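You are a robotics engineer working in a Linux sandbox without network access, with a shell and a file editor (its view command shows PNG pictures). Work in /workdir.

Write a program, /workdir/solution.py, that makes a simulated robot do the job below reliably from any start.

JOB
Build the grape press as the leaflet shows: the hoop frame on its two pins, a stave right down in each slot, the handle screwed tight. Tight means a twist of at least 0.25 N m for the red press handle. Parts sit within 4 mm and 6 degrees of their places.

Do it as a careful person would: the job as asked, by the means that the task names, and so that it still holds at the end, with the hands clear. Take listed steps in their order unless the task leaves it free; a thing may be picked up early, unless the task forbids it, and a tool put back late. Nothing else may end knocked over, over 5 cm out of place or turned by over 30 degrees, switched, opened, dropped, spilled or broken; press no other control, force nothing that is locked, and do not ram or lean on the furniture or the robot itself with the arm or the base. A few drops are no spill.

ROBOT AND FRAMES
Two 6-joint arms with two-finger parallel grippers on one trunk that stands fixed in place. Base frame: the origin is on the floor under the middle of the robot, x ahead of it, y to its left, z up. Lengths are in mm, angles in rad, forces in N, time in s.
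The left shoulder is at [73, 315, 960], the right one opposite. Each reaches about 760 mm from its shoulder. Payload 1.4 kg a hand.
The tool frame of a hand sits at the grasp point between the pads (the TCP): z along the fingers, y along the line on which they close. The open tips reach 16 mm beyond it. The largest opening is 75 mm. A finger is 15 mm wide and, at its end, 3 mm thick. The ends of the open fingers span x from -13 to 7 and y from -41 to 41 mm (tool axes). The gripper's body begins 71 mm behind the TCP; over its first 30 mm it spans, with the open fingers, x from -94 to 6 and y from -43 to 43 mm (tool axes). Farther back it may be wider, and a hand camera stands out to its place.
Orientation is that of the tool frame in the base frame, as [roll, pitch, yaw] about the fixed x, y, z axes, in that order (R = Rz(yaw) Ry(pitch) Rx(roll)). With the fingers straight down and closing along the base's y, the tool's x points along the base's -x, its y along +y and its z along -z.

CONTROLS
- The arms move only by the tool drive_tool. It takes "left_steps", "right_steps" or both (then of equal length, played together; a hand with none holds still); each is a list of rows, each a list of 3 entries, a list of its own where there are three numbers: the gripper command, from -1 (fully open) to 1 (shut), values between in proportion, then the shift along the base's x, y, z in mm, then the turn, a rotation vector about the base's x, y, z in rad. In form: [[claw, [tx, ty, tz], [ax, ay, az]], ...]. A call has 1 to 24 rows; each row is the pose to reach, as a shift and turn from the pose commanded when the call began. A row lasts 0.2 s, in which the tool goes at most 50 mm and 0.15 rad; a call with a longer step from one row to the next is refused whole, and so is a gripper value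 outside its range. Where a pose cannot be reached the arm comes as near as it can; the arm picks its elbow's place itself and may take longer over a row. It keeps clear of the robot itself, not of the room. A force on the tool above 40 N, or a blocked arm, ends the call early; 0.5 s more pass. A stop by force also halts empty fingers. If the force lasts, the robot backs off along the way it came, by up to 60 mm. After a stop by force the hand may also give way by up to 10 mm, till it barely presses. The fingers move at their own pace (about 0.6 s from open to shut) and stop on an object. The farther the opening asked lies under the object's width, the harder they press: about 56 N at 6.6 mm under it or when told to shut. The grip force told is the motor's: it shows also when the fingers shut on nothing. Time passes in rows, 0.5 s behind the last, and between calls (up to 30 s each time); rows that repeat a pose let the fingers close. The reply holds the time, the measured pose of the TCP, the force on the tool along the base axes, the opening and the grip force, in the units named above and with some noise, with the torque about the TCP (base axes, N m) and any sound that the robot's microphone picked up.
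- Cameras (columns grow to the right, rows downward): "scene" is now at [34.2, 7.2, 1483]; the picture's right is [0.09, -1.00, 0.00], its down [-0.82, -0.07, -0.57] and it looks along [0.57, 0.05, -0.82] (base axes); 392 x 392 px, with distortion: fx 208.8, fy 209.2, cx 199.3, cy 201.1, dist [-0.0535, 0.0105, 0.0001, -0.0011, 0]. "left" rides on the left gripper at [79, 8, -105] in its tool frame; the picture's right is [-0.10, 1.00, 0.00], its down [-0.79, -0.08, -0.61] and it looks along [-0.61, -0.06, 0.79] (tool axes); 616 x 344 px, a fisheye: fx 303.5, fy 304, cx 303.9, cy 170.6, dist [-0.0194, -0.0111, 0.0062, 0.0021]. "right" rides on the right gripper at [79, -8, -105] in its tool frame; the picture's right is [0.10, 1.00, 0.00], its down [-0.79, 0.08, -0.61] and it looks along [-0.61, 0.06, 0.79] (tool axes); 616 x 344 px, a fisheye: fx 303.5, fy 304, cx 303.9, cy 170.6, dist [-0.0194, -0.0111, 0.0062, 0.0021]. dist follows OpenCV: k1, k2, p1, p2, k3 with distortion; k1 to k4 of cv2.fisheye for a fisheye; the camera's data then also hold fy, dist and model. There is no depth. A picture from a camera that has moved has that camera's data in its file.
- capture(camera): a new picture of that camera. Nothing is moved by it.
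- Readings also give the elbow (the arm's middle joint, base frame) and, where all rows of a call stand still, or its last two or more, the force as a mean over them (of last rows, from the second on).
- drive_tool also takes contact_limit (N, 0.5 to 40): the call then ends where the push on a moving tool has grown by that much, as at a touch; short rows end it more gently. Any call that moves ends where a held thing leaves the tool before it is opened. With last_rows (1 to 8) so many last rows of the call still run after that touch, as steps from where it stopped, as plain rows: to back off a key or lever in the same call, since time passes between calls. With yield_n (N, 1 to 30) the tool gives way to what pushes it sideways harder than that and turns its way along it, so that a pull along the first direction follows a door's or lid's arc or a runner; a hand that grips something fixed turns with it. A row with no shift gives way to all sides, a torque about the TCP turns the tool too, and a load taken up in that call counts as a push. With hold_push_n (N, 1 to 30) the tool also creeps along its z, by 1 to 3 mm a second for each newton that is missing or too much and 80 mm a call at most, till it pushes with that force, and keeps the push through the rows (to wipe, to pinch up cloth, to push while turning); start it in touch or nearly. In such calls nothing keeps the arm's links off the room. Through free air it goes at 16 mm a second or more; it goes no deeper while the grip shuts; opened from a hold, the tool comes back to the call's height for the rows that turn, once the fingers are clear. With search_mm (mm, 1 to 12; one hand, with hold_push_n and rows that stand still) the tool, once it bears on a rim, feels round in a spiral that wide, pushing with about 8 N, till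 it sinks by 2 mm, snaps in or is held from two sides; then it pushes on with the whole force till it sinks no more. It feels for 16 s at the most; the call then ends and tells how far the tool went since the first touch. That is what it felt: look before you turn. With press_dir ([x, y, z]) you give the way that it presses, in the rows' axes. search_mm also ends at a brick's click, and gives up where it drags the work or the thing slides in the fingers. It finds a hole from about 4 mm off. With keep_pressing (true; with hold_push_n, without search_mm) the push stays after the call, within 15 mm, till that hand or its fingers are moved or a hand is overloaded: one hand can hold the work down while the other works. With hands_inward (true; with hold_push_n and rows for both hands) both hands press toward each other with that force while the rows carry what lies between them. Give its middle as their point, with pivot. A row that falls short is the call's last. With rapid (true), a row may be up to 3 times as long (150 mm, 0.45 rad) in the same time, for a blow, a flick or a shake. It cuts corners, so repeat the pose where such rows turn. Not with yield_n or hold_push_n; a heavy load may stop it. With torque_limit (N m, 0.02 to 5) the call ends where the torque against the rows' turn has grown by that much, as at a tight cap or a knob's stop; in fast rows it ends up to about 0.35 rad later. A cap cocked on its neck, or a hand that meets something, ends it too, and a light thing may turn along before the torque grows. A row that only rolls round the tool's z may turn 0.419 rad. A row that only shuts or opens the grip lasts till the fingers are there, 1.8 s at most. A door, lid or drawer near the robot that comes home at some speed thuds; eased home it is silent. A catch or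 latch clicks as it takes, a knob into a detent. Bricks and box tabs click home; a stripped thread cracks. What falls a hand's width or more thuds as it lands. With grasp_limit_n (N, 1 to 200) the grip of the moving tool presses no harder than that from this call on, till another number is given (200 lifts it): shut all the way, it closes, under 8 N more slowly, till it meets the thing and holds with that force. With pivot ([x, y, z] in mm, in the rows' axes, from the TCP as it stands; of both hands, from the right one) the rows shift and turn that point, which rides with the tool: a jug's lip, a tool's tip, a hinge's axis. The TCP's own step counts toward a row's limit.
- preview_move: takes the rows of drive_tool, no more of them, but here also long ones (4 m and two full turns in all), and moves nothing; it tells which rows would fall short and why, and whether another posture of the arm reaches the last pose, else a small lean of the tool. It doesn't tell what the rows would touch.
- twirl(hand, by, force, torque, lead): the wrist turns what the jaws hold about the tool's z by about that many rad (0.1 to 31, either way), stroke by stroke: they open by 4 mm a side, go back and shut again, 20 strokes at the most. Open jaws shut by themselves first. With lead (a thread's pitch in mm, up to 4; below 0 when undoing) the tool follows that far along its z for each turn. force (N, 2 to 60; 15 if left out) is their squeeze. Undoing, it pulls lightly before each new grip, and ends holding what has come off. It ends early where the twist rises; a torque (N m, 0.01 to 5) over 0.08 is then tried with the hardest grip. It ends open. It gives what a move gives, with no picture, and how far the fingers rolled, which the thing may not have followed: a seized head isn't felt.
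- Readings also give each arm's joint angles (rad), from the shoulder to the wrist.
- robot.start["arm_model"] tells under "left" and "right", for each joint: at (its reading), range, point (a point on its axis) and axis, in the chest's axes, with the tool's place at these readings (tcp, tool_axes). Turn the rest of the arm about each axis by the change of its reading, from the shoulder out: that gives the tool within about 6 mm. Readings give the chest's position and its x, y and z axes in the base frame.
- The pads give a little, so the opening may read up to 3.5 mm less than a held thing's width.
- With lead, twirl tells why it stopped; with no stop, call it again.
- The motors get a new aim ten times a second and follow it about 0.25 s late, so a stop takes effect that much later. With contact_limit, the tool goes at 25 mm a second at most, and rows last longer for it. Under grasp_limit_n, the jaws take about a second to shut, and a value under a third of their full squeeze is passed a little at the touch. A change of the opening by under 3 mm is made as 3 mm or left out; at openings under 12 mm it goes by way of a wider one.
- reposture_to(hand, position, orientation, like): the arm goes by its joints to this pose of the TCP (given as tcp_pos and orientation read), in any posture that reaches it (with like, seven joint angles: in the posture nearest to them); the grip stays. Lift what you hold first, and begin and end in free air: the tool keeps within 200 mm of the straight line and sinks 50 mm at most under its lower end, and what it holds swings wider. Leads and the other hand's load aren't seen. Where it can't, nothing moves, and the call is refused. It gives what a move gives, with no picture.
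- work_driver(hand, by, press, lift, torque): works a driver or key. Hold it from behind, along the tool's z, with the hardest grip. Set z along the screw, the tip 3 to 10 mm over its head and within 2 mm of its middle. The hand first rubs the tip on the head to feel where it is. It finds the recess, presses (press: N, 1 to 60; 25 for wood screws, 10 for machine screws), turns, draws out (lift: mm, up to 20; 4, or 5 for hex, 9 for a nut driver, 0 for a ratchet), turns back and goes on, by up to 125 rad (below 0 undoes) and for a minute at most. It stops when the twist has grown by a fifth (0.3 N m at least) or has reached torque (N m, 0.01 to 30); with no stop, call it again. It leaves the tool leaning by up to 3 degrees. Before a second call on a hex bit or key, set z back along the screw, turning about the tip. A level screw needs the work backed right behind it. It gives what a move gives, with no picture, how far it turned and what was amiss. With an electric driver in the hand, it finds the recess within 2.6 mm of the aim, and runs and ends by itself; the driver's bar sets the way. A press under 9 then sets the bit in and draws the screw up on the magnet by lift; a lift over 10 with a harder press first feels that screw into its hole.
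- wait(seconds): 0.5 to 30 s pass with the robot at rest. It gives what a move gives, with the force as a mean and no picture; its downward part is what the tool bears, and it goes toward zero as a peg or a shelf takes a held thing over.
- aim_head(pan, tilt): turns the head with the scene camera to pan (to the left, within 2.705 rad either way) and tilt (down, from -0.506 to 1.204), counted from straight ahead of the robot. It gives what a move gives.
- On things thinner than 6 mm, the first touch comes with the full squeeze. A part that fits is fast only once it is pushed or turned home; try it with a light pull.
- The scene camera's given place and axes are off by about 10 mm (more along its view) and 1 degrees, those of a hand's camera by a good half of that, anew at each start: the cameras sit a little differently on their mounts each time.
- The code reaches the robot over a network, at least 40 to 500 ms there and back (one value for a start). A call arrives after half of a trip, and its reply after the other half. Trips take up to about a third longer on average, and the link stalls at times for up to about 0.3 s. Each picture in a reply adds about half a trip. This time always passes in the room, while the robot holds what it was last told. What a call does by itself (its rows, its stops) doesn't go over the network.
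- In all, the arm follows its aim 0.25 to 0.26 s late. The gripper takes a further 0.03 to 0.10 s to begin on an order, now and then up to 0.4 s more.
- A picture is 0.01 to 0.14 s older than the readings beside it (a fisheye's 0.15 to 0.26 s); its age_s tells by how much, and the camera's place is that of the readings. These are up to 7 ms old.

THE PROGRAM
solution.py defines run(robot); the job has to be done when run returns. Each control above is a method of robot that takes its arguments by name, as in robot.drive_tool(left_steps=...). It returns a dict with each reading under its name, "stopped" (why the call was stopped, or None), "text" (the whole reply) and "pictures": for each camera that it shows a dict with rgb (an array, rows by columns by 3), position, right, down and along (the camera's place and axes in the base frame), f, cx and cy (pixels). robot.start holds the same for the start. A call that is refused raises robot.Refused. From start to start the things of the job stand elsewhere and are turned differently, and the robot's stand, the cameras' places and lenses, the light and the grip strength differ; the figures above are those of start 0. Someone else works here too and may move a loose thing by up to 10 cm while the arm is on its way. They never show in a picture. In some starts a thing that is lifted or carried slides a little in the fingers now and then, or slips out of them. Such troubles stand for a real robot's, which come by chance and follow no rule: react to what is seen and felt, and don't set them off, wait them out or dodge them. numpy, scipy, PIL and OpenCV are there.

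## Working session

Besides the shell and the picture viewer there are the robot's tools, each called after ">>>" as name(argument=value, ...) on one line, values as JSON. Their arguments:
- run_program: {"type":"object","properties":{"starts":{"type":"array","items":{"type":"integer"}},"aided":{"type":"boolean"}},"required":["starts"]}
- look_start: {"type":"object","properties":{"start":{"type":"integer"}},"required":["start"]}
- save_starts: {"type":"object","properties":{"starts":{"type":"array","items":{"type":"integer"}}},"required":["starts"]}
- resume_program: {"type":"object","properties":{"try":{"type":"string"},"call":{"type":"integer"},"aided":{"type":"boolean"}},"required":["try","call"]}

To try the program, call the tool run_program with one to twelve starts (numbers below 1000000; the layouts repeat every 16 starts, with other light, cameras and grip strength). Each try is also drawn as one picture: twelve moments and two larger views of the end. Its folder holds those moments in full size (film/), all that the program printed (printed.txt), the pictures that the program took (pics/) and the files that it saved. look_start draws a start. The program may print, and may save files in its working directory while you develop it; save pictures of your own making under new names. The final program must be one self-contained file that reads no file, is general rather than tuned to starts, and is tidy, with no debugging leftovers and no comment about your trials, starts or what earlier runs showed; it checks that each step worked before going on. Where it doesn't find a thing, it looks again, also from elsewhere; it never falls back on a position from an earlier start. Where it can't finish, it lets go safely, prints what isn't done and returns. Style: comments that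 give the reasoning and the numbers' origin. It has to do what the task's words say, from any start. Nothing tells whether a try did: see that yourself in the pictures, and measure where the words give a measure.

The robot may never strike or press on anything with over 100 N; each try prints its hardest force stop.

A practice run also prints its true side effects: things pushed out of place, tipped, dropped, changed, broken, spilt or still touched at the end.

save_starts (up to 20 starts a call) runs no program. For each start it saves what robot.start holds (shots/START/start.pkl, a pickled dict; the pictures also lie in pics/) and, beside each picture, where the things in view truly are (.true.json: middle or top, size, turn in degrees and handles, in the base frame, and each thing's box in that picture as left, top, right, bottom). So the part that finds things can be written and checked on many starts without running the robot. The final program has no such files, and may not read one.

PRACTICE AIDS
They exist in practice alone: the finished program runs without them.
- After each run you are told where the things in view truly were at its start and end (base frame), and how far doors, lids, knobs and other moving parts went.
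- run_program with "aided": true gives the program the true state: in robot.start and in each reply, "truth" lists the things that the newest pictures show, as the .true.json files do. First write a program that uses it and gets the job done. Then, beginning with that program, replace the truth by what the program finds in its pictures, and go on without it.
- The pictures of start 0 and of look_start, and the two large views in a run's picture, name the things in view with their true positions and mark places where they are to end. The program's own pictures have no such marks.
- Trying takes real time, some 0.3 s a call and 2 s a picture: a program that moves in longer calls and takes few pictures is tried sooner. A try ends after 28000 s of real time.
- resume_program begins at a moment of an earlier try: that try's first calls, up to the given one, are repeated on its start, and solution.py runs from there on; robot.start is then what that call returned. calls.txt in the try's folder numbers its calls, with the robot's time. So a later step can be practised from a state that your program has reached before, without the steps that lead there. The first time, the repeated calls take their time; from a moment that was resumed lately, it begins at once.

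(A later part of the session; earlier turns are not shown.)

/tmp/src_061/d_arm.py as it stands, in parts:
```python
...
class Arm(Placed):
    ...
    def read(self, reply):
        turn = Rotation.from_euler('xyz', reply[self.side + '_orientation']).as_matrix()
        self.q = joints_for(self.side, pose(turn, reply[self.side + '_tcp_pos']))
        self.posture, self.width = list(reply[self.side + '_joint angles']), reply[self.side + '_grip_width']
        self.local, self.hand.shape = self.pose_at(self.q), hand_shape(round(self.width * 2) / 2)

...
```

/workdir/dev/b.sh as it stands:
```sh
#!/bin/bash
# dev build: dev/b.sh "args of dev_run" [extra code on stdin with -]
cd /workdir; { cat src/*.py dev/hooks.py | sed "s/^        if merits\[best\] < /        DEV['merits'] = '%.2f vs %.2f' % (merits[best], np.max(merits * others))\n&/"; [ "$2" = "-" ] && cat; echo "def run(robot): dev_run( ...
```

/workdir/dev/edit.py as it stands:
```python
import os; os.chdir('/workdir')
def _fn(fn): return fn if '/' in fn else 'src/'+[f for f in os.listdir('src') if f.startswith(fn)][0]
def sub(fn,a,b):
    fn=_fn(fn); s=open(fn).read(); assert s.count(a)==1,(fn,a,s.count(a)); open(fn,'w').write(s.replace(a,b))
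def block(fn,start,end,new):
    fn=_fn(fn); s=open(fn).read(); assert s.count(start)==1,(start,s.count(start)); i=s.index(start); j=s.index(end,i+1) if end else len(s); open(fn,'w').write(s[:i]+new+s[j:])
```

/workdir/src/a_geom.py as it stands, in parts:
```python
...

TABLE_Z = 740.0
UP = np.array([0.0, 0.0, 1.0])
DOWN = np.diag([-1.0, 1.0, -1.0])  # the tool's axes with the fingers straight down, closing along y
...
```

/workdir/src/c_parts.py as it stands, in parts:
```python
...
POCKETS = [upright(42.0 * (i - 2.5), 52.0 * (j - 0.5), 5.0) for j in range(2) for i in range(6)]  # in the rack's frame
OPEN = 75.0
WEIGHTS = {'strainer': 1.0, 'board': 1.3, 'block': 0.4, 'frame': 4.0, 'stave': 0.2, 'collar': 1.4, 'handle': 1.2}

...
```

```bash
cd /workdir && cat src/e_world.py
```

```text
# ----------------------------------------------------------------------------------------------
# What is where
# ----------------------------------------------------------------------------------------------

class Filter:
    """One Kalman filter over the errors of everything that is placed. A picture measures one thing against another."""

    def __init__(self):
        self.P, self.slots = np.zeros((0, 0)), {}

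    def reset(self, member, covariance):
        """Gives a member a fresh doubt about its place on its parent."""
        if member not in self.slots:
            self.slots[member] = slice(len(self.P), len(self.P) + len(covariance))
            self.P = block_diag(self.P, covariance)
        slot = self.slots[member]
        self.P[slot, :] = self.P[:, slot] = 0.0
        self.P[slot, slot] = covariance

    def drop(self, member):
        gone = self.slots.pop(member, slice(0, 0))
        self.P, size = np.delete(np.delete(self.P, gone, 0), gone, 1), gone.stop - gone.start
        self.slots = {other: slot if slot.start < gone.start else slice(slot.start - size, slot.stop - size) for other, slot in self.slots.items()}

    def widen(self, member, covariance):
        self.P[self.slots[member], self.slots[member]] += covariance

    def own_doubt(self, member):
        return self.P[self.slots[member], self.slots[member]]

    def relative(self, body, other):
        """The steps of the body against the other per unit of each error, and their covariance."""
        H = np.zeros((6, len(self.P)))
        for sign, member in ((1.0, body), (-1.0, other)):
            while member is not None:
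                if member in self.slots:
                    lever = np.eye(6)
                    lever[:3, 3:] = np.cross(np.eye(3), body.at - member.at).T
                    H[:, self.slots[member]] += sign * lever @ member.slopes()
                member = member.parent
        return H, H @ self.P @ H.T + doubt(0.15, 0.15, 0.05, 0.05)

    def absorb(self, H, before, step, after):
        """Takes in a measured step that has narrowed the covariance from before to after."""
        gain = np.linalg.solve(before, H @ self.P).T
        self.P = self.P - gain @ (before - after) @ gain.T
        self.P = (self.P + self.P.T) / 2
        change = gain @ step
        for member, slot in self.slots.items():
            member.correct(change[slot])

    def drift(self, arm, kept):
        """An arm's local error is partly another after it has moved."""
        rest = slice(self.slots[arm].stop - 6, self.slots[arm].stop)
        self.P[rest, :] *= kept
        self.P[:, rest] *= kept
        self.P[rest, rest] += np.diag((1.0 - kept ** 2) * REST_ERROR ** 2)
        arm.correct(np.r_[np.zeros(len(ERROR_SIZE) - 6), (kept - 1.0) * arm.errors[-6:]])


LOOSE = ('base', 'rack', 'frame', 'board', 'strainer', 'block', 'block', 'block', 'collar', 'handle')  # large ones first
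SMALL = ('strainer', 'board', 'block', 'collar', 'handle')
ENOUGH_POINTS = 35  # fewer edge points than this match by chance too often
WOOD_MATCH = 0.6  # where a stave or a block is missing, its neighbours' edges still match up to half of its own


def doubt_in_fingers(part, held, slide, swing, give):
    """The covariance of a part that is held at this pose. It can slide and swing along the pads; across them
    they give a little, though not to a light stave."""
    give *= 0.15 if part.kind == 'stave' else 1.0
    return carried(np.diag([slide, 0.35, slide, give, swing, give]) ** 2, held[:3, 3] - PINCH)


class World:
    """The two arms, their cameras and the parts."""

    def __init__(self, robot):
        self.robot, self.filter, self.bodies, self.eyes, self.teal = robot, Filter(), [], {}, {}
        self.arms = [Arm(robot, side, self.note) for side in ARM_AXIS]
        self.ahead = robot.start['head pan, tilt'][0]  # the head starts out facing the job
        self.tops, self.top_view = {'table': np.zeros((0, 2)), 'teal': np.zeros((0, 2))}, None
        self.sure, self.ghosts = set(), []  # bodies that a hand's camera has confirmed, and ones it has disproved
        self.unturned = set()  # bodies whose features have yet to tell their yaw
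        self.wanted, self.dropped = LOOSE, set()  # the names of the parts to be sought on the table, and of those that have had a fall
        self.lean = LEANS[0]  # the tilt of the fingers that is preferred
        for arm in self.arms:
            self.filter.reset(arm, np.diag(ERROR_SIZE ** 2))
            # Large as the single errors are, they leave the tool within some millimetres of its reading.
            H, before = self.filter.relative(arm, None)
            self.filter.absorb(H, before, np.zeros(6), np.linalg.inv(np.linalg.inv(before) + np.linalg.inv(doubt(7.0, 7.0, 90, 90))))

    def note(self, reply):
        for arm in self.arms:
            before = arm.q
            arm.read(reply)
            way = np.linalg.norm(arm.q - before)
            if way > 0.003:
                self.filter.drift(arm, 0.9 * np.exp(-way / 0.8))

    def all(self, name):
        return [body for body in self.bodies if body.name == name]

    def one(self, name):
        return self.all(name)[0]

    def put(self, body, T, parent, covariance):
        """Notes a body's new place."""
        if body not in self.bodies:
            self.bodies.append(body)
        body.place(T, parent)
        self.filter.reset(body, covariance)
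        self.sure.discard(body)

    def forget(self, body):
        self.bodies = [other for other in self.bodies if not other.rides_on(body)]
        self.filter.drop(body)

    def screens(self):
        return self.bodies + [arm.hand for arm in self.arms]

    def capture(self, arm=None):
        """A picture from an arm's camera, or from the head's."""
        name = arm.side if arm else 'scene'
        reply = self.robot.capture(camera=name)
        view = View(reply['pictures'][name], self.teal.get(name))
        self.teal.setdefault(name, view.teal)
        told = inv(forward(name, arm.q)) @ view.given if arm else view.given
        if name not in self.eyes:
            self.eyes[name] = Placed()
            self.eyes[name].place(arm.T @ told if arm else told, arm)
            axes = np.kron(np.eye(2), told[:3, :3])  # a camera's given place errs most along its view
            self.filter.reset(self.eyes[name], axes @ (doubt(4.0, 9.0, 0.4, 0.4) if arm else doubt(10.0, 16.0, 0.9, 0.9)) @ axes.T)
        view.place(self.eyes[name].T, self.eyes[name])
        return view

    def try_fit(self, view, group):
        """The share of a rigid group's edges that can be matched, and what the filter would learn from that."""
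        H, before = self.filter.relative(group[0], view)
        match, after = track(view, group, self.screens(), before)
        step, group[0].step = group[0].step, np.zeros(6)
        return match * (sum(body.seen for body in group) >= 15), (H, before, step, after)

    def loosen(self, body, view):
        """Allows for a mishap: a load that slid or swung between the pads, a thing nudged, an arm off its model."""
        if body.parent is view.parent.parent and body.kind == 'stave':  # the holding hand's camera cannot tell a swing
            self.filter.widen(body, block_diag(16.0 * np.outer(body.local[:3, 2], body.local[:3, 2]), np.zeros((3, 3))))
        elif body.parent in self.arms:
            self.filter.widen(body, doubt_in_fingers(body, body.local, 4.0, 0.14, 0.02))
        else:
            self.filter.widen(body, doubt(3.0, 0.0, 0.0, 1.5) if body.parent is None else doubt(1.0, 3.0, 1.5, 4.0))
            if body.parent is None and view.parent.parent is not None:
                self.filter.widen(view.parent.parent, block_diag(np.zeros((len(ERROR_SIZE) - 6,) * 2), doubt(2.5, 1.5, 0.2, 0.2)))

    def measure(self, view, group):
        """Fits a rigid group and, if enough of its edges match, learns from it. Returns whether they did.
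        A good fit matches 0.55 to 1 of them, a chance one about 0.3."""
        match, lesson = self.try_fit(view, group)
        if match < 0.85 and group[0] in self.filter.slots:
            kept = self.filter.P.copy()
            self.loosen(group[0], view)
            looser = self.try_fit(view, group)
            if looser[0] > max(match, 0.4) + 0.06:
                match, lesson = looser
            else:
                self.filter.P = kept
        group[0].match = match
        if match > 0.4:
            self.filter.absorb(*lesson)
        return match > 0.4

    def measure_mount(self, view, hand):
        """Open fingers show how a camera sits on its mount. Over 0.8 of their edges match; half, if only one finger is found."""
        kept = self.filter.P.copy()
        for _ in range(3):
            match, lesson = self.try_fit(view, [hand])
            if match > 0.7:
                return self.filter.absorb(*lesson)
            self.filter.widen(view.parent, 2.0 * self.filter.own_doubt(view.parent))
        self.filter.P = kept

    def group(self, body):
        """The body, and what rides on it at a well-known place."""
        riders = [other for other in self.bodies if other is not body and other.rides_on(body)]
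        return [body] + [other for other in riders if np.trace(self.filter.own_doubt(other)[:3, :3]) < 12.0]

    def share_in_sight(self, view, body):
        """The share of its edge points in sight; or that of one of its riders, if more."""
        return max(len(visible_edges(view, part, self.screens())[0]) / len(part.shape.edges_from(apply(inv(part.T), view.at))[0])
                   for part in self.group(body)[:4])

    def look(self, arm, *singles, hanging=0.0):
        """Takes a picture and learns from all that stands near on the table, then from each of the singles, which
        may hang that far over their places. What has moved is sought round about. Returns the view and what was seen."""
        view = self.capture(arm)
        if arm and arm.width > OPEN - 1.0:
            self.measure_mount(view, arm.hand)
        near = [body for body in self.standing()
                if (arm is None or np.linalg.norm(body.at - view.at) < 620.0) and self.share_in_sight(view, body) > 0.12]
        near.sort(key=lambda body: -body.shape.box[1, 0] / np.linalg.norm(body.at - view.at))
        groups = {body: [b for b in self.group(body) if b is body or b not in singles] for body in near}
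        places = {body: apply(inv(view.T), body.at) for body in near
                  if (body not in singles or len(self.lies(view, body)) == 1) and self.measure(view, groups[body])}
        for body, was in places.items():
            off = np.linalg.norm(apply(inv(view.T), body.at) - was)
            if off > 0.012 * np.linalg.norm(was):  # a later fit has found the camera to be elsewhere
                self.filter.widen(body, doubt(off, 0.0, 0.0, 1.0))
                self.measure(view, groups[body])
        seen = [body for body in near
                if body in places or (self.share_in_sight(view, body) > 0.25 and self.locate(view, body, body.at, 130.0))]
        for body in singles:
            if body.parent is not None:
                self.find_height(view, body, hanging)
                if (self.orient(view, body) if body in self.unturned else self.measure(view, [body])) and body.seen >= ENOUGH_POINTS:
                    seen.append(body)
            elif body in self.unturned and body in seen and not self.orient(view, body):
                seen.remove(body)
        if arm:
            self.sure.update(body for body in seen if body in singles or (body.match > 0.55 and self.share_in_sight(view, body) > 0.3))
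        return view, seen

    def find_height(self, view, body, most):
        """Lifts a body, by up to most, if it fits clearly better there. Upright edges alone would fit at any height."""
        home, lifts, matches = body.T, np.arange(0.0, most, 6.0), []
        for lift in lifts:
            body.place(shifted(home, lift * UP), body.parent)
            matches.append(self.try_fit(view, [body])[0] * (lift == 0.0 or body.seen >= 50))
        better = len(lifts) and max(matches) > max(matches[0] + 0.1, 0.7)
        body.place(shifted(home, lifts[np.argmax(matches)] * UP) if better else home, body.parent)

    def lies(self, view, body):
        """The ways in which a body may lie on the table, as far as the view can tell them apart."""
        if body.name == 'collar' and body.name in self.dropped and view.fisheye:
            return ['collar', 'lying collar', 'upturned collar']
        return ['lying stave' if body.name == 'stave' else body.kind]

    def likeliest(self, view, body, riders, middle, radius):
        """Seeks a body on the table by its colour, and checks the likely places by their edges. Returns the best: (match, pose)."""
        screens = [other for other in self.screens() if not other.rides_on(body)]
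        former, best, merit = body.T, (0.0, None), 0.2
        rough = doubt(9.0, 1.5, 0.4, 7.0)
        shape = SHAPES['full rack'] if body.kind == 'rack' and len(riders) > 8 else body.shape
        for score, T in find(view, shape, screens + self.ghosts * (not view.fisheye), middle, radius, self.table()):
            for turn in yaws(20, 360) if body.kind == 'lying collar' else (0.0,):  # its footprint doesn't tell its yaw
                body.place(spun(T, turn))
                search(view, [body] + riders, screens + [body] + riders, doubt(16.0, 1.5, 0.4, 8.0) if len(body.shape.points) > 200 else rough)
                match = track(view, [body] + riders, screens + [body] + riders, rough / 9.0)[0]
                if match > (0.6 if view.fisheye and body.name in (*SMALL, 'stave') else 0.45) and score * match > merit:
                    best, merit = (match, upright(*body.at[:2], TABLE_Z, body.yaw)), score * match
        body.place(former)
        return best

    def locate(self, view, body, middle, radius):
        """Seeks a body within the radius of the middle, in each way that it may lie. Returns whether it is found."""
        riders = [other for other in self.bodies if other is not body and other.rides_on(body)]
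        found = [(0.0, None, body.kind)]
        for kind in self.lies(view, body):
            body.kind, body.shape = kind, SHAPES[kind]
            found.append((*self.likeliest(view, body, riders, middle, radius), kind))
        _, best, kind = max(found, key=lambda entry: entry[0])
        body.kind, body.shape = kind, SHAPES[kind]
        if best is None:
            return False
        self.put(body, best, None, doubt(12.0, 0.2, 0.05, 6.0))
        H, before = self.filter.relative(body, view)
        self.filter.absorb(H, before, np.zeros(6), np.linalg.inv(np.linalg.inv(before) + np.linalg.inv(doubt(3.0, 6.0, 90, 90))))
        self.measure(view, [body] + riders)
        if body.kind in ('base', 'frame'):
            self.unturned.add(body)
        return True

    def orient(self, view, body):
        """Tries a body's features at every yaw. If one stands out, the body is turned to it. Returns whether it was."""
        shape, former, yaws_found, merits = SHAPES[body.kind + ' features'], body.T, [], []
        slight = doubt(0.7, 0.3, 0.1, 0.4 * np.degrees(shape.turns[1]))
        for turn in shape.turns:
            body.place(spun(former, turn), body.parent)
            features = Body('features', shape, body.T)
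            # A block is wood on wood, so only its edges tell, and half of them match anyhow.
            contrast = (track(view, [features], self.screens(), slight)[0] ** 3 if body.kind == 'block'
                        else search(view, [features], self.screens(), slight, tries=60))
            if contrast > 0.1:
                fit(view, [features], self.screens(), slight, 2.0)
            yaws_found.append(features.yaw)
            merits.append(contrast * features.match * ramp(features.seen, 0.0, 25.0))
        best = np.argmax(merits)
        others = np.abs(wrap(shape.turns - shape.turns[best], shape.turns[-1] + shape.turns[1])) > 0.3
        if merits[best] < 0.15 + 1.5 * np.max(merits * others):  # in plain sight they give about 0.5, at a wrong yaw under 0.1
            body.place(former, body.parent)
            return False
        body.place(spun(former, yaws_found[best] - bearing(former[:3, 0])), body.parent)
        self.filter.reset(body, doubt(4.0, 0.2, 0.05, 3.0) if body.parent is None else doubt(0.5, 2.5, 0.7, 3.0))
        self.unturned.discard(body)
        return self.measure(view, self.group(body))

    def survey_view(self):
        """A picture from the head's camera. It adds to two outlines: of all that may be the table top, and of what surely is."""
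        view = self.top_view = self.capture()
        for stuff, known in self.tops.items():
            plain = cv2.morphologyEx((view.stuff[stuff] > 0.6).astype(np.uint8), cv2.MORPH_OPEN, np.ones((3, 3)))
            _, labels, sizes, _ = cv2.connectedComponentsWithStats(cv2.dilate(plain, np.ones((2, 2))))
            self.tops[stuff] = hull(np.r_[known, np.argwhere((labels == 1 + np.argmax(sizes[1:, cv2.CC_STAT_AREA])) & (plain > 0))[:, ::-1]])
        return view

    def table(self, surely=False):
        """The table top's outline, by the head camera's place as it is now known."""
        return self.top_view.on_level(self.tops['teal' if surely else 'table'], TABLE_Z)

    def standing(self):
        return [body for body in self.bodies if body.parent is None]

    def missing(self):
        return list((Counter(self.wanted) - Counter(body.name for body in self.bodies)).elements())

    def discover(self, view):
        """Seeks all that hasn't been found yet."""
        for kind in self.missing():
            middle = self.one('base').at if self.all('base') else 550.0 * toward(self.ahead)
            body = Body(kind, SHAPES[kind], np.eye(4))
            staves = [Body('stave', SHAPES['stave'], pocket, body) for pocket in POCKETS if kind == 'rack']
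            self.bodies += staves
            if self.locate(view, body, middle, 640.0):
                for stave in staves:
                    self.put(stave, stave.T, body, doubt(0.8, 0.3, 1.0, 2.0))
            else:
                self.forget(body)


# ----------------------------------------------------------------------------------------------
# Keeping clear
# ----------------------------------------------------------------------------------------------

def eased(rows):
    """Shares of a way that takes so many rows at full pace. It ends slowly, for the arm trails and would cut corners."""
    return 0.5 - 0.5 * np.cos(np.linspace(0.0, np.pi, int(1.3 * rows) + 3 if rows > 1e-4 else 0)[1:])


def off_trunk(P):
    """How far points lie from the robot's own plinth and the arms' posts. The sizes are from preview_move, with 10 mm added."""
    x, y, z = P[:, 0], np.abs(P[:, 1]), P[:, 2]
    return np.minimum(np.max([x - 184.0, y - 448.0, z - 859.0], 0), np.maximum(np.hypot(x - 60.0, y - 300.0) - 62.0, z - 993.0))


class Room:
    """What stands in an arm's way at this moment."""
    AMPLE = 25.0  # gaps are told up to this

    def __init__(self, world, arm, ignore=()):
        self.arm = arm
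        self.things = [body for body in world.screens() if not any(body.rides_on(other) for other in (arm, *ignore))]
        self.backs = [inv(body.T) for body in self.things]
        self.middles = np.array([body.middle for body in self.things])
        self.radii = np.array([np.linalg.norm(np.ptp(body.shape.box, axis=0)) / 2 for body in self.things])

    def gap(self, T, width, load=None):
        """The least gap around the hand at the pose T, around a load that it holds, and around the forearm."""
        spheres = hand_spheres(round(width))
        if load is not None:
            points = apply(load.local, load.shape.points[::2])
            spheres = np.r_[spheres, np.c_[points, np.zeros(len(points))]]
        forearm = np.linspace(*links(self.arm.side, joints_for(self.arm.side, T))[:2], 9)
        P, radii = apply(T, spheres[:, :3]), spheres[:, 3]
        return min(self.gap_around(P, radii), np.min(off_trunk(P) - radii), self.gap_around(forearm, np.full(9, 50.0)))

    def gap_around(self, P, radii):
        gap = min(self.AMPLE, np.min(P[:, 2] - radii) - TABLE_Z)
        low, high = (P - radii[:, None]).min(0), (P + radii[:, None]).max(0)
        apart = np.linalg.norm(self.middles - np.clip(self.middles, low, high), axis=1) - self.radii
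        for k in np.flatnonzero(apart < gap):
            shape, local = self.things[k].shape, apply(self.backs[k], P)
            near = np.max(np.maximum(shape.box[0] - local, local - shape.box[1]), 1) - radii < gap
            if near.any():
                gap = min(gap, np.min(shape.distance(local[near]) - radii[near]))
        return gap

    def raised(self, q, level):
        """The joints with the tool lifted to the level, and drawn in as far as that needs."""
        T = forward(self.arm.side, q)
        if T[2, 3] >= level:
            return q
        for inward in np.arange(0.0, 200.0, 10.0):
            up = joints_for(self.arm.side, shifted(T, (level - T[2, 3]) * UP - inward * toward(q[0])))
            if up[2] > LOWEST[2] + 0.05:
                break
        return np.clip(up, LOWEST, HIGHEST)

    def route(self, goal, width, pace=35.0):
        """A clear path to the goal's joints: up, across by the joints at the lowest level that is free, and down.
        If there is none, the margin shrinks; rather than stay stuck, the soft arm may even brush something."""
        arm = self.arm
        ends = [arm.pose_at(q) for q in (arm.aim, goal)]
        tight = [min(0.6 * gap, gap) - 1.5 for gap in (self.gap(T, width, arm.load) for T in ends)]
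        low = [forward(arm.side, q)[2, 3] for q in (arm.aim, goal)]
        for margin, level in itertools.product((1.0, 0.4, -0.15), TABLE_Z + np.array([0.0, 100.0, 150.0, 200.0, 240.0, 280.0, 320.0, 360.0])):
            start, end = self.raised(arm.aim, level), self.raised(goal, level)
            far = np.linalg.norm(step_between(forward(arm.side, start), forward(arm.side, end))[:3])
            path = ([self.raised(arm.aim, z) for z in low[0] + (level - low[0]) * eased((level - low[0]) / pace)]
                    + [start + (end - start) * share for share in eased(max(far / pace, np.abs(end - start).max() / 0.11))]
                    + [self.raised(goal, z) for z in level + (low[1] - level) * eased((level - low[1]) / pace)])
            between = [(a + b) / 2 for a, b in zip(path, path[1:])]
            for T in map(arm.pose_at, path[::-1] + between):
                # Near the ends, and straight over them, the gap may be somewhat smaller than it is there.
                away = [np.linalg.norm((T[:3, 3] - end[:3, 3]) * [0.2, 0.2, 0.01]) for end in ends]
                if self.gap(T, width, arm.load) < min(margin * 18.0, *np.add(tight, away) - 3.0 * (1.0 - margin)):
                    break
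            else:
                return path
        raise Setback(f'no clear way for the {arm.side} arm')
```

```bash
cd /workdir; cat src/f_plan.py; python -m pyflakes --version 2>&1 | head -1
```

```text
# ----------------------------------------------------------------------------------------------
# Choosing a grip
# ----------------------------------------------------------------------------------------------

# A way to hold a part: the fingers' heading and the pinched spot in the part's frame, the height of the
# fingertips' lowest corner, the part's width there, the opening with which to come and go, and what speaks against it.
Hold = namedtuple('Hold', 'heading x y tips width opening cost', defaults=[0.0])


def frame_hold(angle, way):
    """By the side of the upper hoop at this angle, the fingers heading that way along it (degrees). If it can be helped,
    that is a side without a post, and the inner finger doesn't lean over an end of the top block."""
    post = 3.4 * (angle % 90 == 0)
    cost = 3.0 if (angle, way) in ((30, 90), (150, -90)) else post
    return Hold(np.radians(angle + way), *((SLOT_AT + post / 2) * toward(np.radians(angle))[:2]), 63.0, 16.0 + post, 28.0 + post, cost)


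HOLDS = {'strainer': [Hold(0.0, 0.0, 0.0, 7.0, 31.6, 50.0)],
         'board': [Hold(0.0, 0.0, 0.0, 18.5, 40.0, 58.0)],
         'block': [Hold(0.0, x, 0.0, 5.0, 34.0, 48.0, 0.01 * abs(x)) for x in (0.0, -24.0)],
         'collar': [Hold(0.0, 0.0, 0.0, 8.0, 36.8, 56.0)],
         'handle': [Hold(heading, 0.0, 0.0, 7.0, 31.0, 47.0) for heading in (0.0, -0.45, 0.45)],
         'stave': [Hold(0.0, 0.0, 0.0, 98.0, STAVE_THICKNESS, 20.0), Hold(np.pi / 2, 0.0, 0.0, 98.0, STAVE_WIDTH, 35.0)],
         'frame': [frame_hold(angle, way) for angle in range(0, 180, 30) for way in (-90, 90)],
         'lying stave': [Hold(heading, x, 0.0, 2.5, STAVE_WIDTH, 40.0, 0.01 * (40.0 - x)) for heading in (0.0, np.pi) for x in (40.0, 20.0, 0.0)],
         'upturned collar': [Hold(heading, 0.0, 0.0, 11.0, 40.0, 56.0) for heading in (0.0, np.pi)],  # both by the wide rim
         'lying collar': [Hold(heading, -10.0, 0.0, 11.0, 40.0, 56.0) for heading in (0.0, np.pi)]}
# The base is only slid, by a side of its spout or by its wall.
WALLS = ([Hold(np.pi / 2, side * SPOUT_SIDE, -126.0, PAN_FLOOR + 3.0, 3.0, 18.0) for side in (-1, 1)]
         + [Hold(angle + way * np.pi / 2, *((PAN_RADIUS - 2.0) * toward(angle)[:2]), PAN_FLOOR + 3.0, 4.0, 20.0)
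            for angle in np.radians(np.arange(-70, 251, 10)) for way in (-1, 1)])
ANY_WAY, BOTH_WAYS = yaws(12, 360), yaws(180, 360)
ALIKE = {'strainer': ANY_WAY, 'board': ANY_WAY, 'collar': ANY_WAY,  # the turns that leave a part looking the same
         'block': BOTH_WAYS, 'handle': BOTH_WAYS, 'stave': BOTH_WAYS, 'frame': BOTH_WAYS,
         'lying stave': BOTH_WAYS, 'upturned collar': ANY_WAY, 'lying collar': (0.0,)}
# For dragging a part: the radius and the height of its flat top, and those of its hub.
PLATES = {'strainer': (56.0, 3.4), 'board': (56.0, 15.4)}
HUBS = {'strainer': (15.8, 22.0), 'board': (20.0, 30.0), 'collar': (15.6, 22.0), 'handle': (HANDLE_HUB, 25.7)}
TILTS = np.radians([0, 10, 18, 25, 31, 37, 42, 47, 52, 57, 62, 67])
# Leaning fingers reach farther, but their camera sees less of what is under them. A little lean is best; after
# two setbacks in a row others are preferred, so that a grip that fails isn't repeated for ever.
LEANS = (0.2, 0.2, -0.2, 0.5, 0.0, 0.35)

# A part's place: its pose on a parent (None for the table); the height over it at which the part is still in
# free air; the greatest height from which it may be let go; the turns that are equally right; by how much the
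# fingers may open there; and the pose within it of a part that is to be tipped over.
Place = namedtuple('Place', 'parent local entry slack turns play tipped', defaults=[OPEN, np.eye(4)])
Grip = namedtuple('Grip', 'arm hold G turn place_turn')  # G is the tool's pose in the part's frame


def pose_of(place):
    return place.local if place.parent is None else place.parent.T @ place.local


def pockets(rack):
    return [Place(rack, pocket, 34.0, 0.0, BOTH_WAYS) for pocket in POCKETS]


def slots(base):
    return [Place(base, upright(*(SLOT_AT * toward(angle))[:2], PAN_FLOOR, angle + np.pi / 2), FRAME_TOP + 9.0, 36.0, BOTH_WAYS)
            for angle in yaws(30, 360)]


def tool_on(hold, tilt, sideways=0.0):
    R = rot_z(hold.heading) @ rot_x(sideways) @ tool_axes(0.0, tilt)
    lowest = TIPS * [-1.0 if tilt < 0.0 else 1.0, 1.0, 1.0]
    return pose(R, [hold.x, hold.y, hold.tips - (R @ (lowest - PINCH))[2]] - R @ PINCH)


def tips_at(point, heading, tilt, roll=0.0):
    R = tool_axes(heading, tilt) @ rot_z(roll)
    return pose(R, point - R @ (TIPS * [np.cos(roll), 1.0, 1.0]))


def awkwardness(arm, poses):
    """How badly the worst of the poses suits the arm; infinite if one is out of reach."""
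    worst = 0.0
    for T in poses:
        if leeway(joints_for(arm.side, T)) < -0.25:
            return np.inf
        q = arm.solve(T, 2)
        if leeway(q) < 0.02:
            return np.inf
        worst = max(worst, 1.2 * ramp(leeway(q), 0.4, 0.0) ** 2 + 0.25 * q[4] ** 2 + 0.08 * q[5] ** 2)
    return worst


def best_turn(room, T, turns, G, lifts, opening):
    """Of the equivalent turns, the one at which the hand does best at all the lifts over the pose: (cost, turn)."""
    options = []
    for turn in turns:
        poses = [shifted(spun(T, turn) @ G, lift * UP) for lift in lifts]
        options.append((awkwardness(room.arm, poses), turn, poses))
    best = (np.inf, 0.0)
    for cost, turn, poses in sorted(options, key=lambda option: option[0]):
        if cost < best[0]:
            gap = min(room.gap(T, opening) for T in poses)
            if gap > 1.0:
                best = min(best, (cost + 0.8 * ramp(gap, 6.0, 1.0), turn))
    return best


def choose_grip(world, arms, part, place, where=None):
    """The best Grip for taking the part (at where, if not where it is) and for putting it in its place; or None.
    Without a place, taking it is enough."""
    best, least = None, np.inf
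    rise = [STAVE_LENGTH + 5.0] * (part.kind == 'stave')  # a stave must go straight up till it is over the others
    # The two flattest tilts serve only for far staves, and to lay a far frame nearer.
    flat = rise or (part.kind == 'frame' and (place is None or place.parent is None))
    back = () if rise else TILTS[1:3] if part.kind == part.name else TILTS[1:7]  # a fallen part takes a wide swing
    tilts = (*(TILTS if flat else TILTS[:-2]), *np.negative(back))
    for arm in arms:
        room = Room(world, arm, ignore=[part, *world.arms])  # the other arm will have made way
        for tilt, hold in itertools.product(tilts, HOLDS[part.kind]):
            G, cost = tool_on(hold, tilt), 1.5 * (tilt - world.lean) ** 2 + hold.cost
            turn = place_turn = 0.0
            if cost < least:
                more, turn = best_turn(room, part.T if where is None else where, ALIKE[part.kind], G, (0.0, 25.0, 55.0, *rise), hold.opening)
                cost += more
            if cost < least and place is not None:
                lifts = (place.slack, (place.slack + place.entry) / 2, place.entry, *rise)
                more, place_turn = best_turn(room, pose_of(place), place.turns, place.tipped @ G, lifts, hold.opening)
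                cost += more
            if cost < least:
                best, least = Grip(arm, hold, G, turn, place_turn), cost
    return best


def choose_touch(world, options, width, ignore=()):
    """The best way to put the fingertips on something. Each option is a cost, the tool's pose at the touch, and
    the shift that it is to make from there. Returns the arm, the pose and the shift; or None."""
    best, least = None, np.inf
    for arm in world.arms:
        room = Room(world, arm, ignore=[*ignore, *world.arms])
        for cost, T, shift in sorted(options, key=lambda option: option[0]):
            poses = [T, shifted(T, 20.0 * UP), shifted(T, 45.0 * UP), shifted(T, shift / 2), shifted(T, shift)]
            cost += awkwardness(arm, poses) if cost < least else 0.0
            if cost < least:
                gap = min(room.gap(P, width) for P in poses[:3])
                if gap > 1.5 and cost + 0.8 * ramp(gap, 6.0, 1.5) < least:
                    best, least = (arm, T, shift), cost + 0.8 * ramp(gap, 6.0, 1.5)
    return best


def drag_poses(part, outward, shift):
    """Poses of shut fingers, with their costs, from which they can draw a part along by the shift.

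    Up to a tilt of 42 degrees their pads meet its top and hold there. Beyond that they slide, and must reach
    over an edge instead; with the hand rolled on its side they reach the farthest."""
    heading, spots, hooks = bearing(-shift), [], []
    if part.kind == 'block':
        # Drawn by one end, a block also swings into line with the arm.
        spots = [(0.04 * abs(y), apply(part.T, [x, y, 18.0])) for x in (-38.0, 38.0) for y in (-9.0, 0.0, 9.0)]
        across = abs(np.sin(heading - part.yaw))
        hooks = [apply(part.T, [x, 0.0, 12.0]) + (17.0 / across + 11.0) * toward(heading) for x in (-28.0, 28.0) if across > 0.87]
    else:
        hooks = [part.at + (HUBS[part.kind][0] + 11.0) * toward(heading) + (HUBS[part.kind][1] - 6.0) * UP]
    if part.kind in PLATES:
        radius, z = PLATES[part.kind]
        spots = [(cost, part.at - (radius - inset) * toward(outward) + z * UP) for cost, inset in ((0.0, 18.0), (0.3, 12.0), (0.7, 8.0))]
    return ([(cost + 0.5 * tilt - 0.01 * (point - part.at) @ unit(shift), tips_at(point, outward + swing, tilt))
             for cost, point in spots for swing in (0.0, -0.35, 0.35) for tilt in TILTS[3:7]]
            + [(0.8 + tilt + abs(swing) - 0.01 * (point - part.at) @ toward(outward + np.pi), tips_at(point, heading + swing, tilt, roll))
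               for point in hooks for swing in (0.0, -0.25, 0.25) for tilt in TILTS[4:] for roll in (0.0, -np.pi / 2, np.pi / 2)])


def in_the_way(world, body, shifts, margin=12.0):
    """For each other thing on the table, whether the body would come within the margin of it when slid by each of the shifts."""
    hits = {}
    for other in world.standing():
        if other is not body:
            touching = other.footprint()[:, None] - body.footprint()  # the shifts at which the two overlap
            gaps = -depth_in(touching, np.linspace(0.0, 1.0, 9)[:, None, None] * shifts)
            hits[other] = gaps.min(0) < min(margin, gaps[0, 0] - 0.5)
    return hits
python3.13: No module named pyflakes
```

```bash
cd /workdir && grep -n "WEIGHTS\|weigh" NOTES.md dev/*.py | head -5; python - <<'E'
exec(open('/workdir/dev/edit.py').read())
sub('a',"TABLE_Z = 740.0\n","TABLE_Z = 740.0  # the table's height over the floor, on which the robot stands too\n")
sub('c',"OPEN = 75.0\nWEIGHTS =","OPEN = 75.0  # the gripper's largest opening\n# Rough weights, against which the soft joints are led.\nWEIGHTS =")
E
dev/b.sh ""
```

```text
(no output)
```

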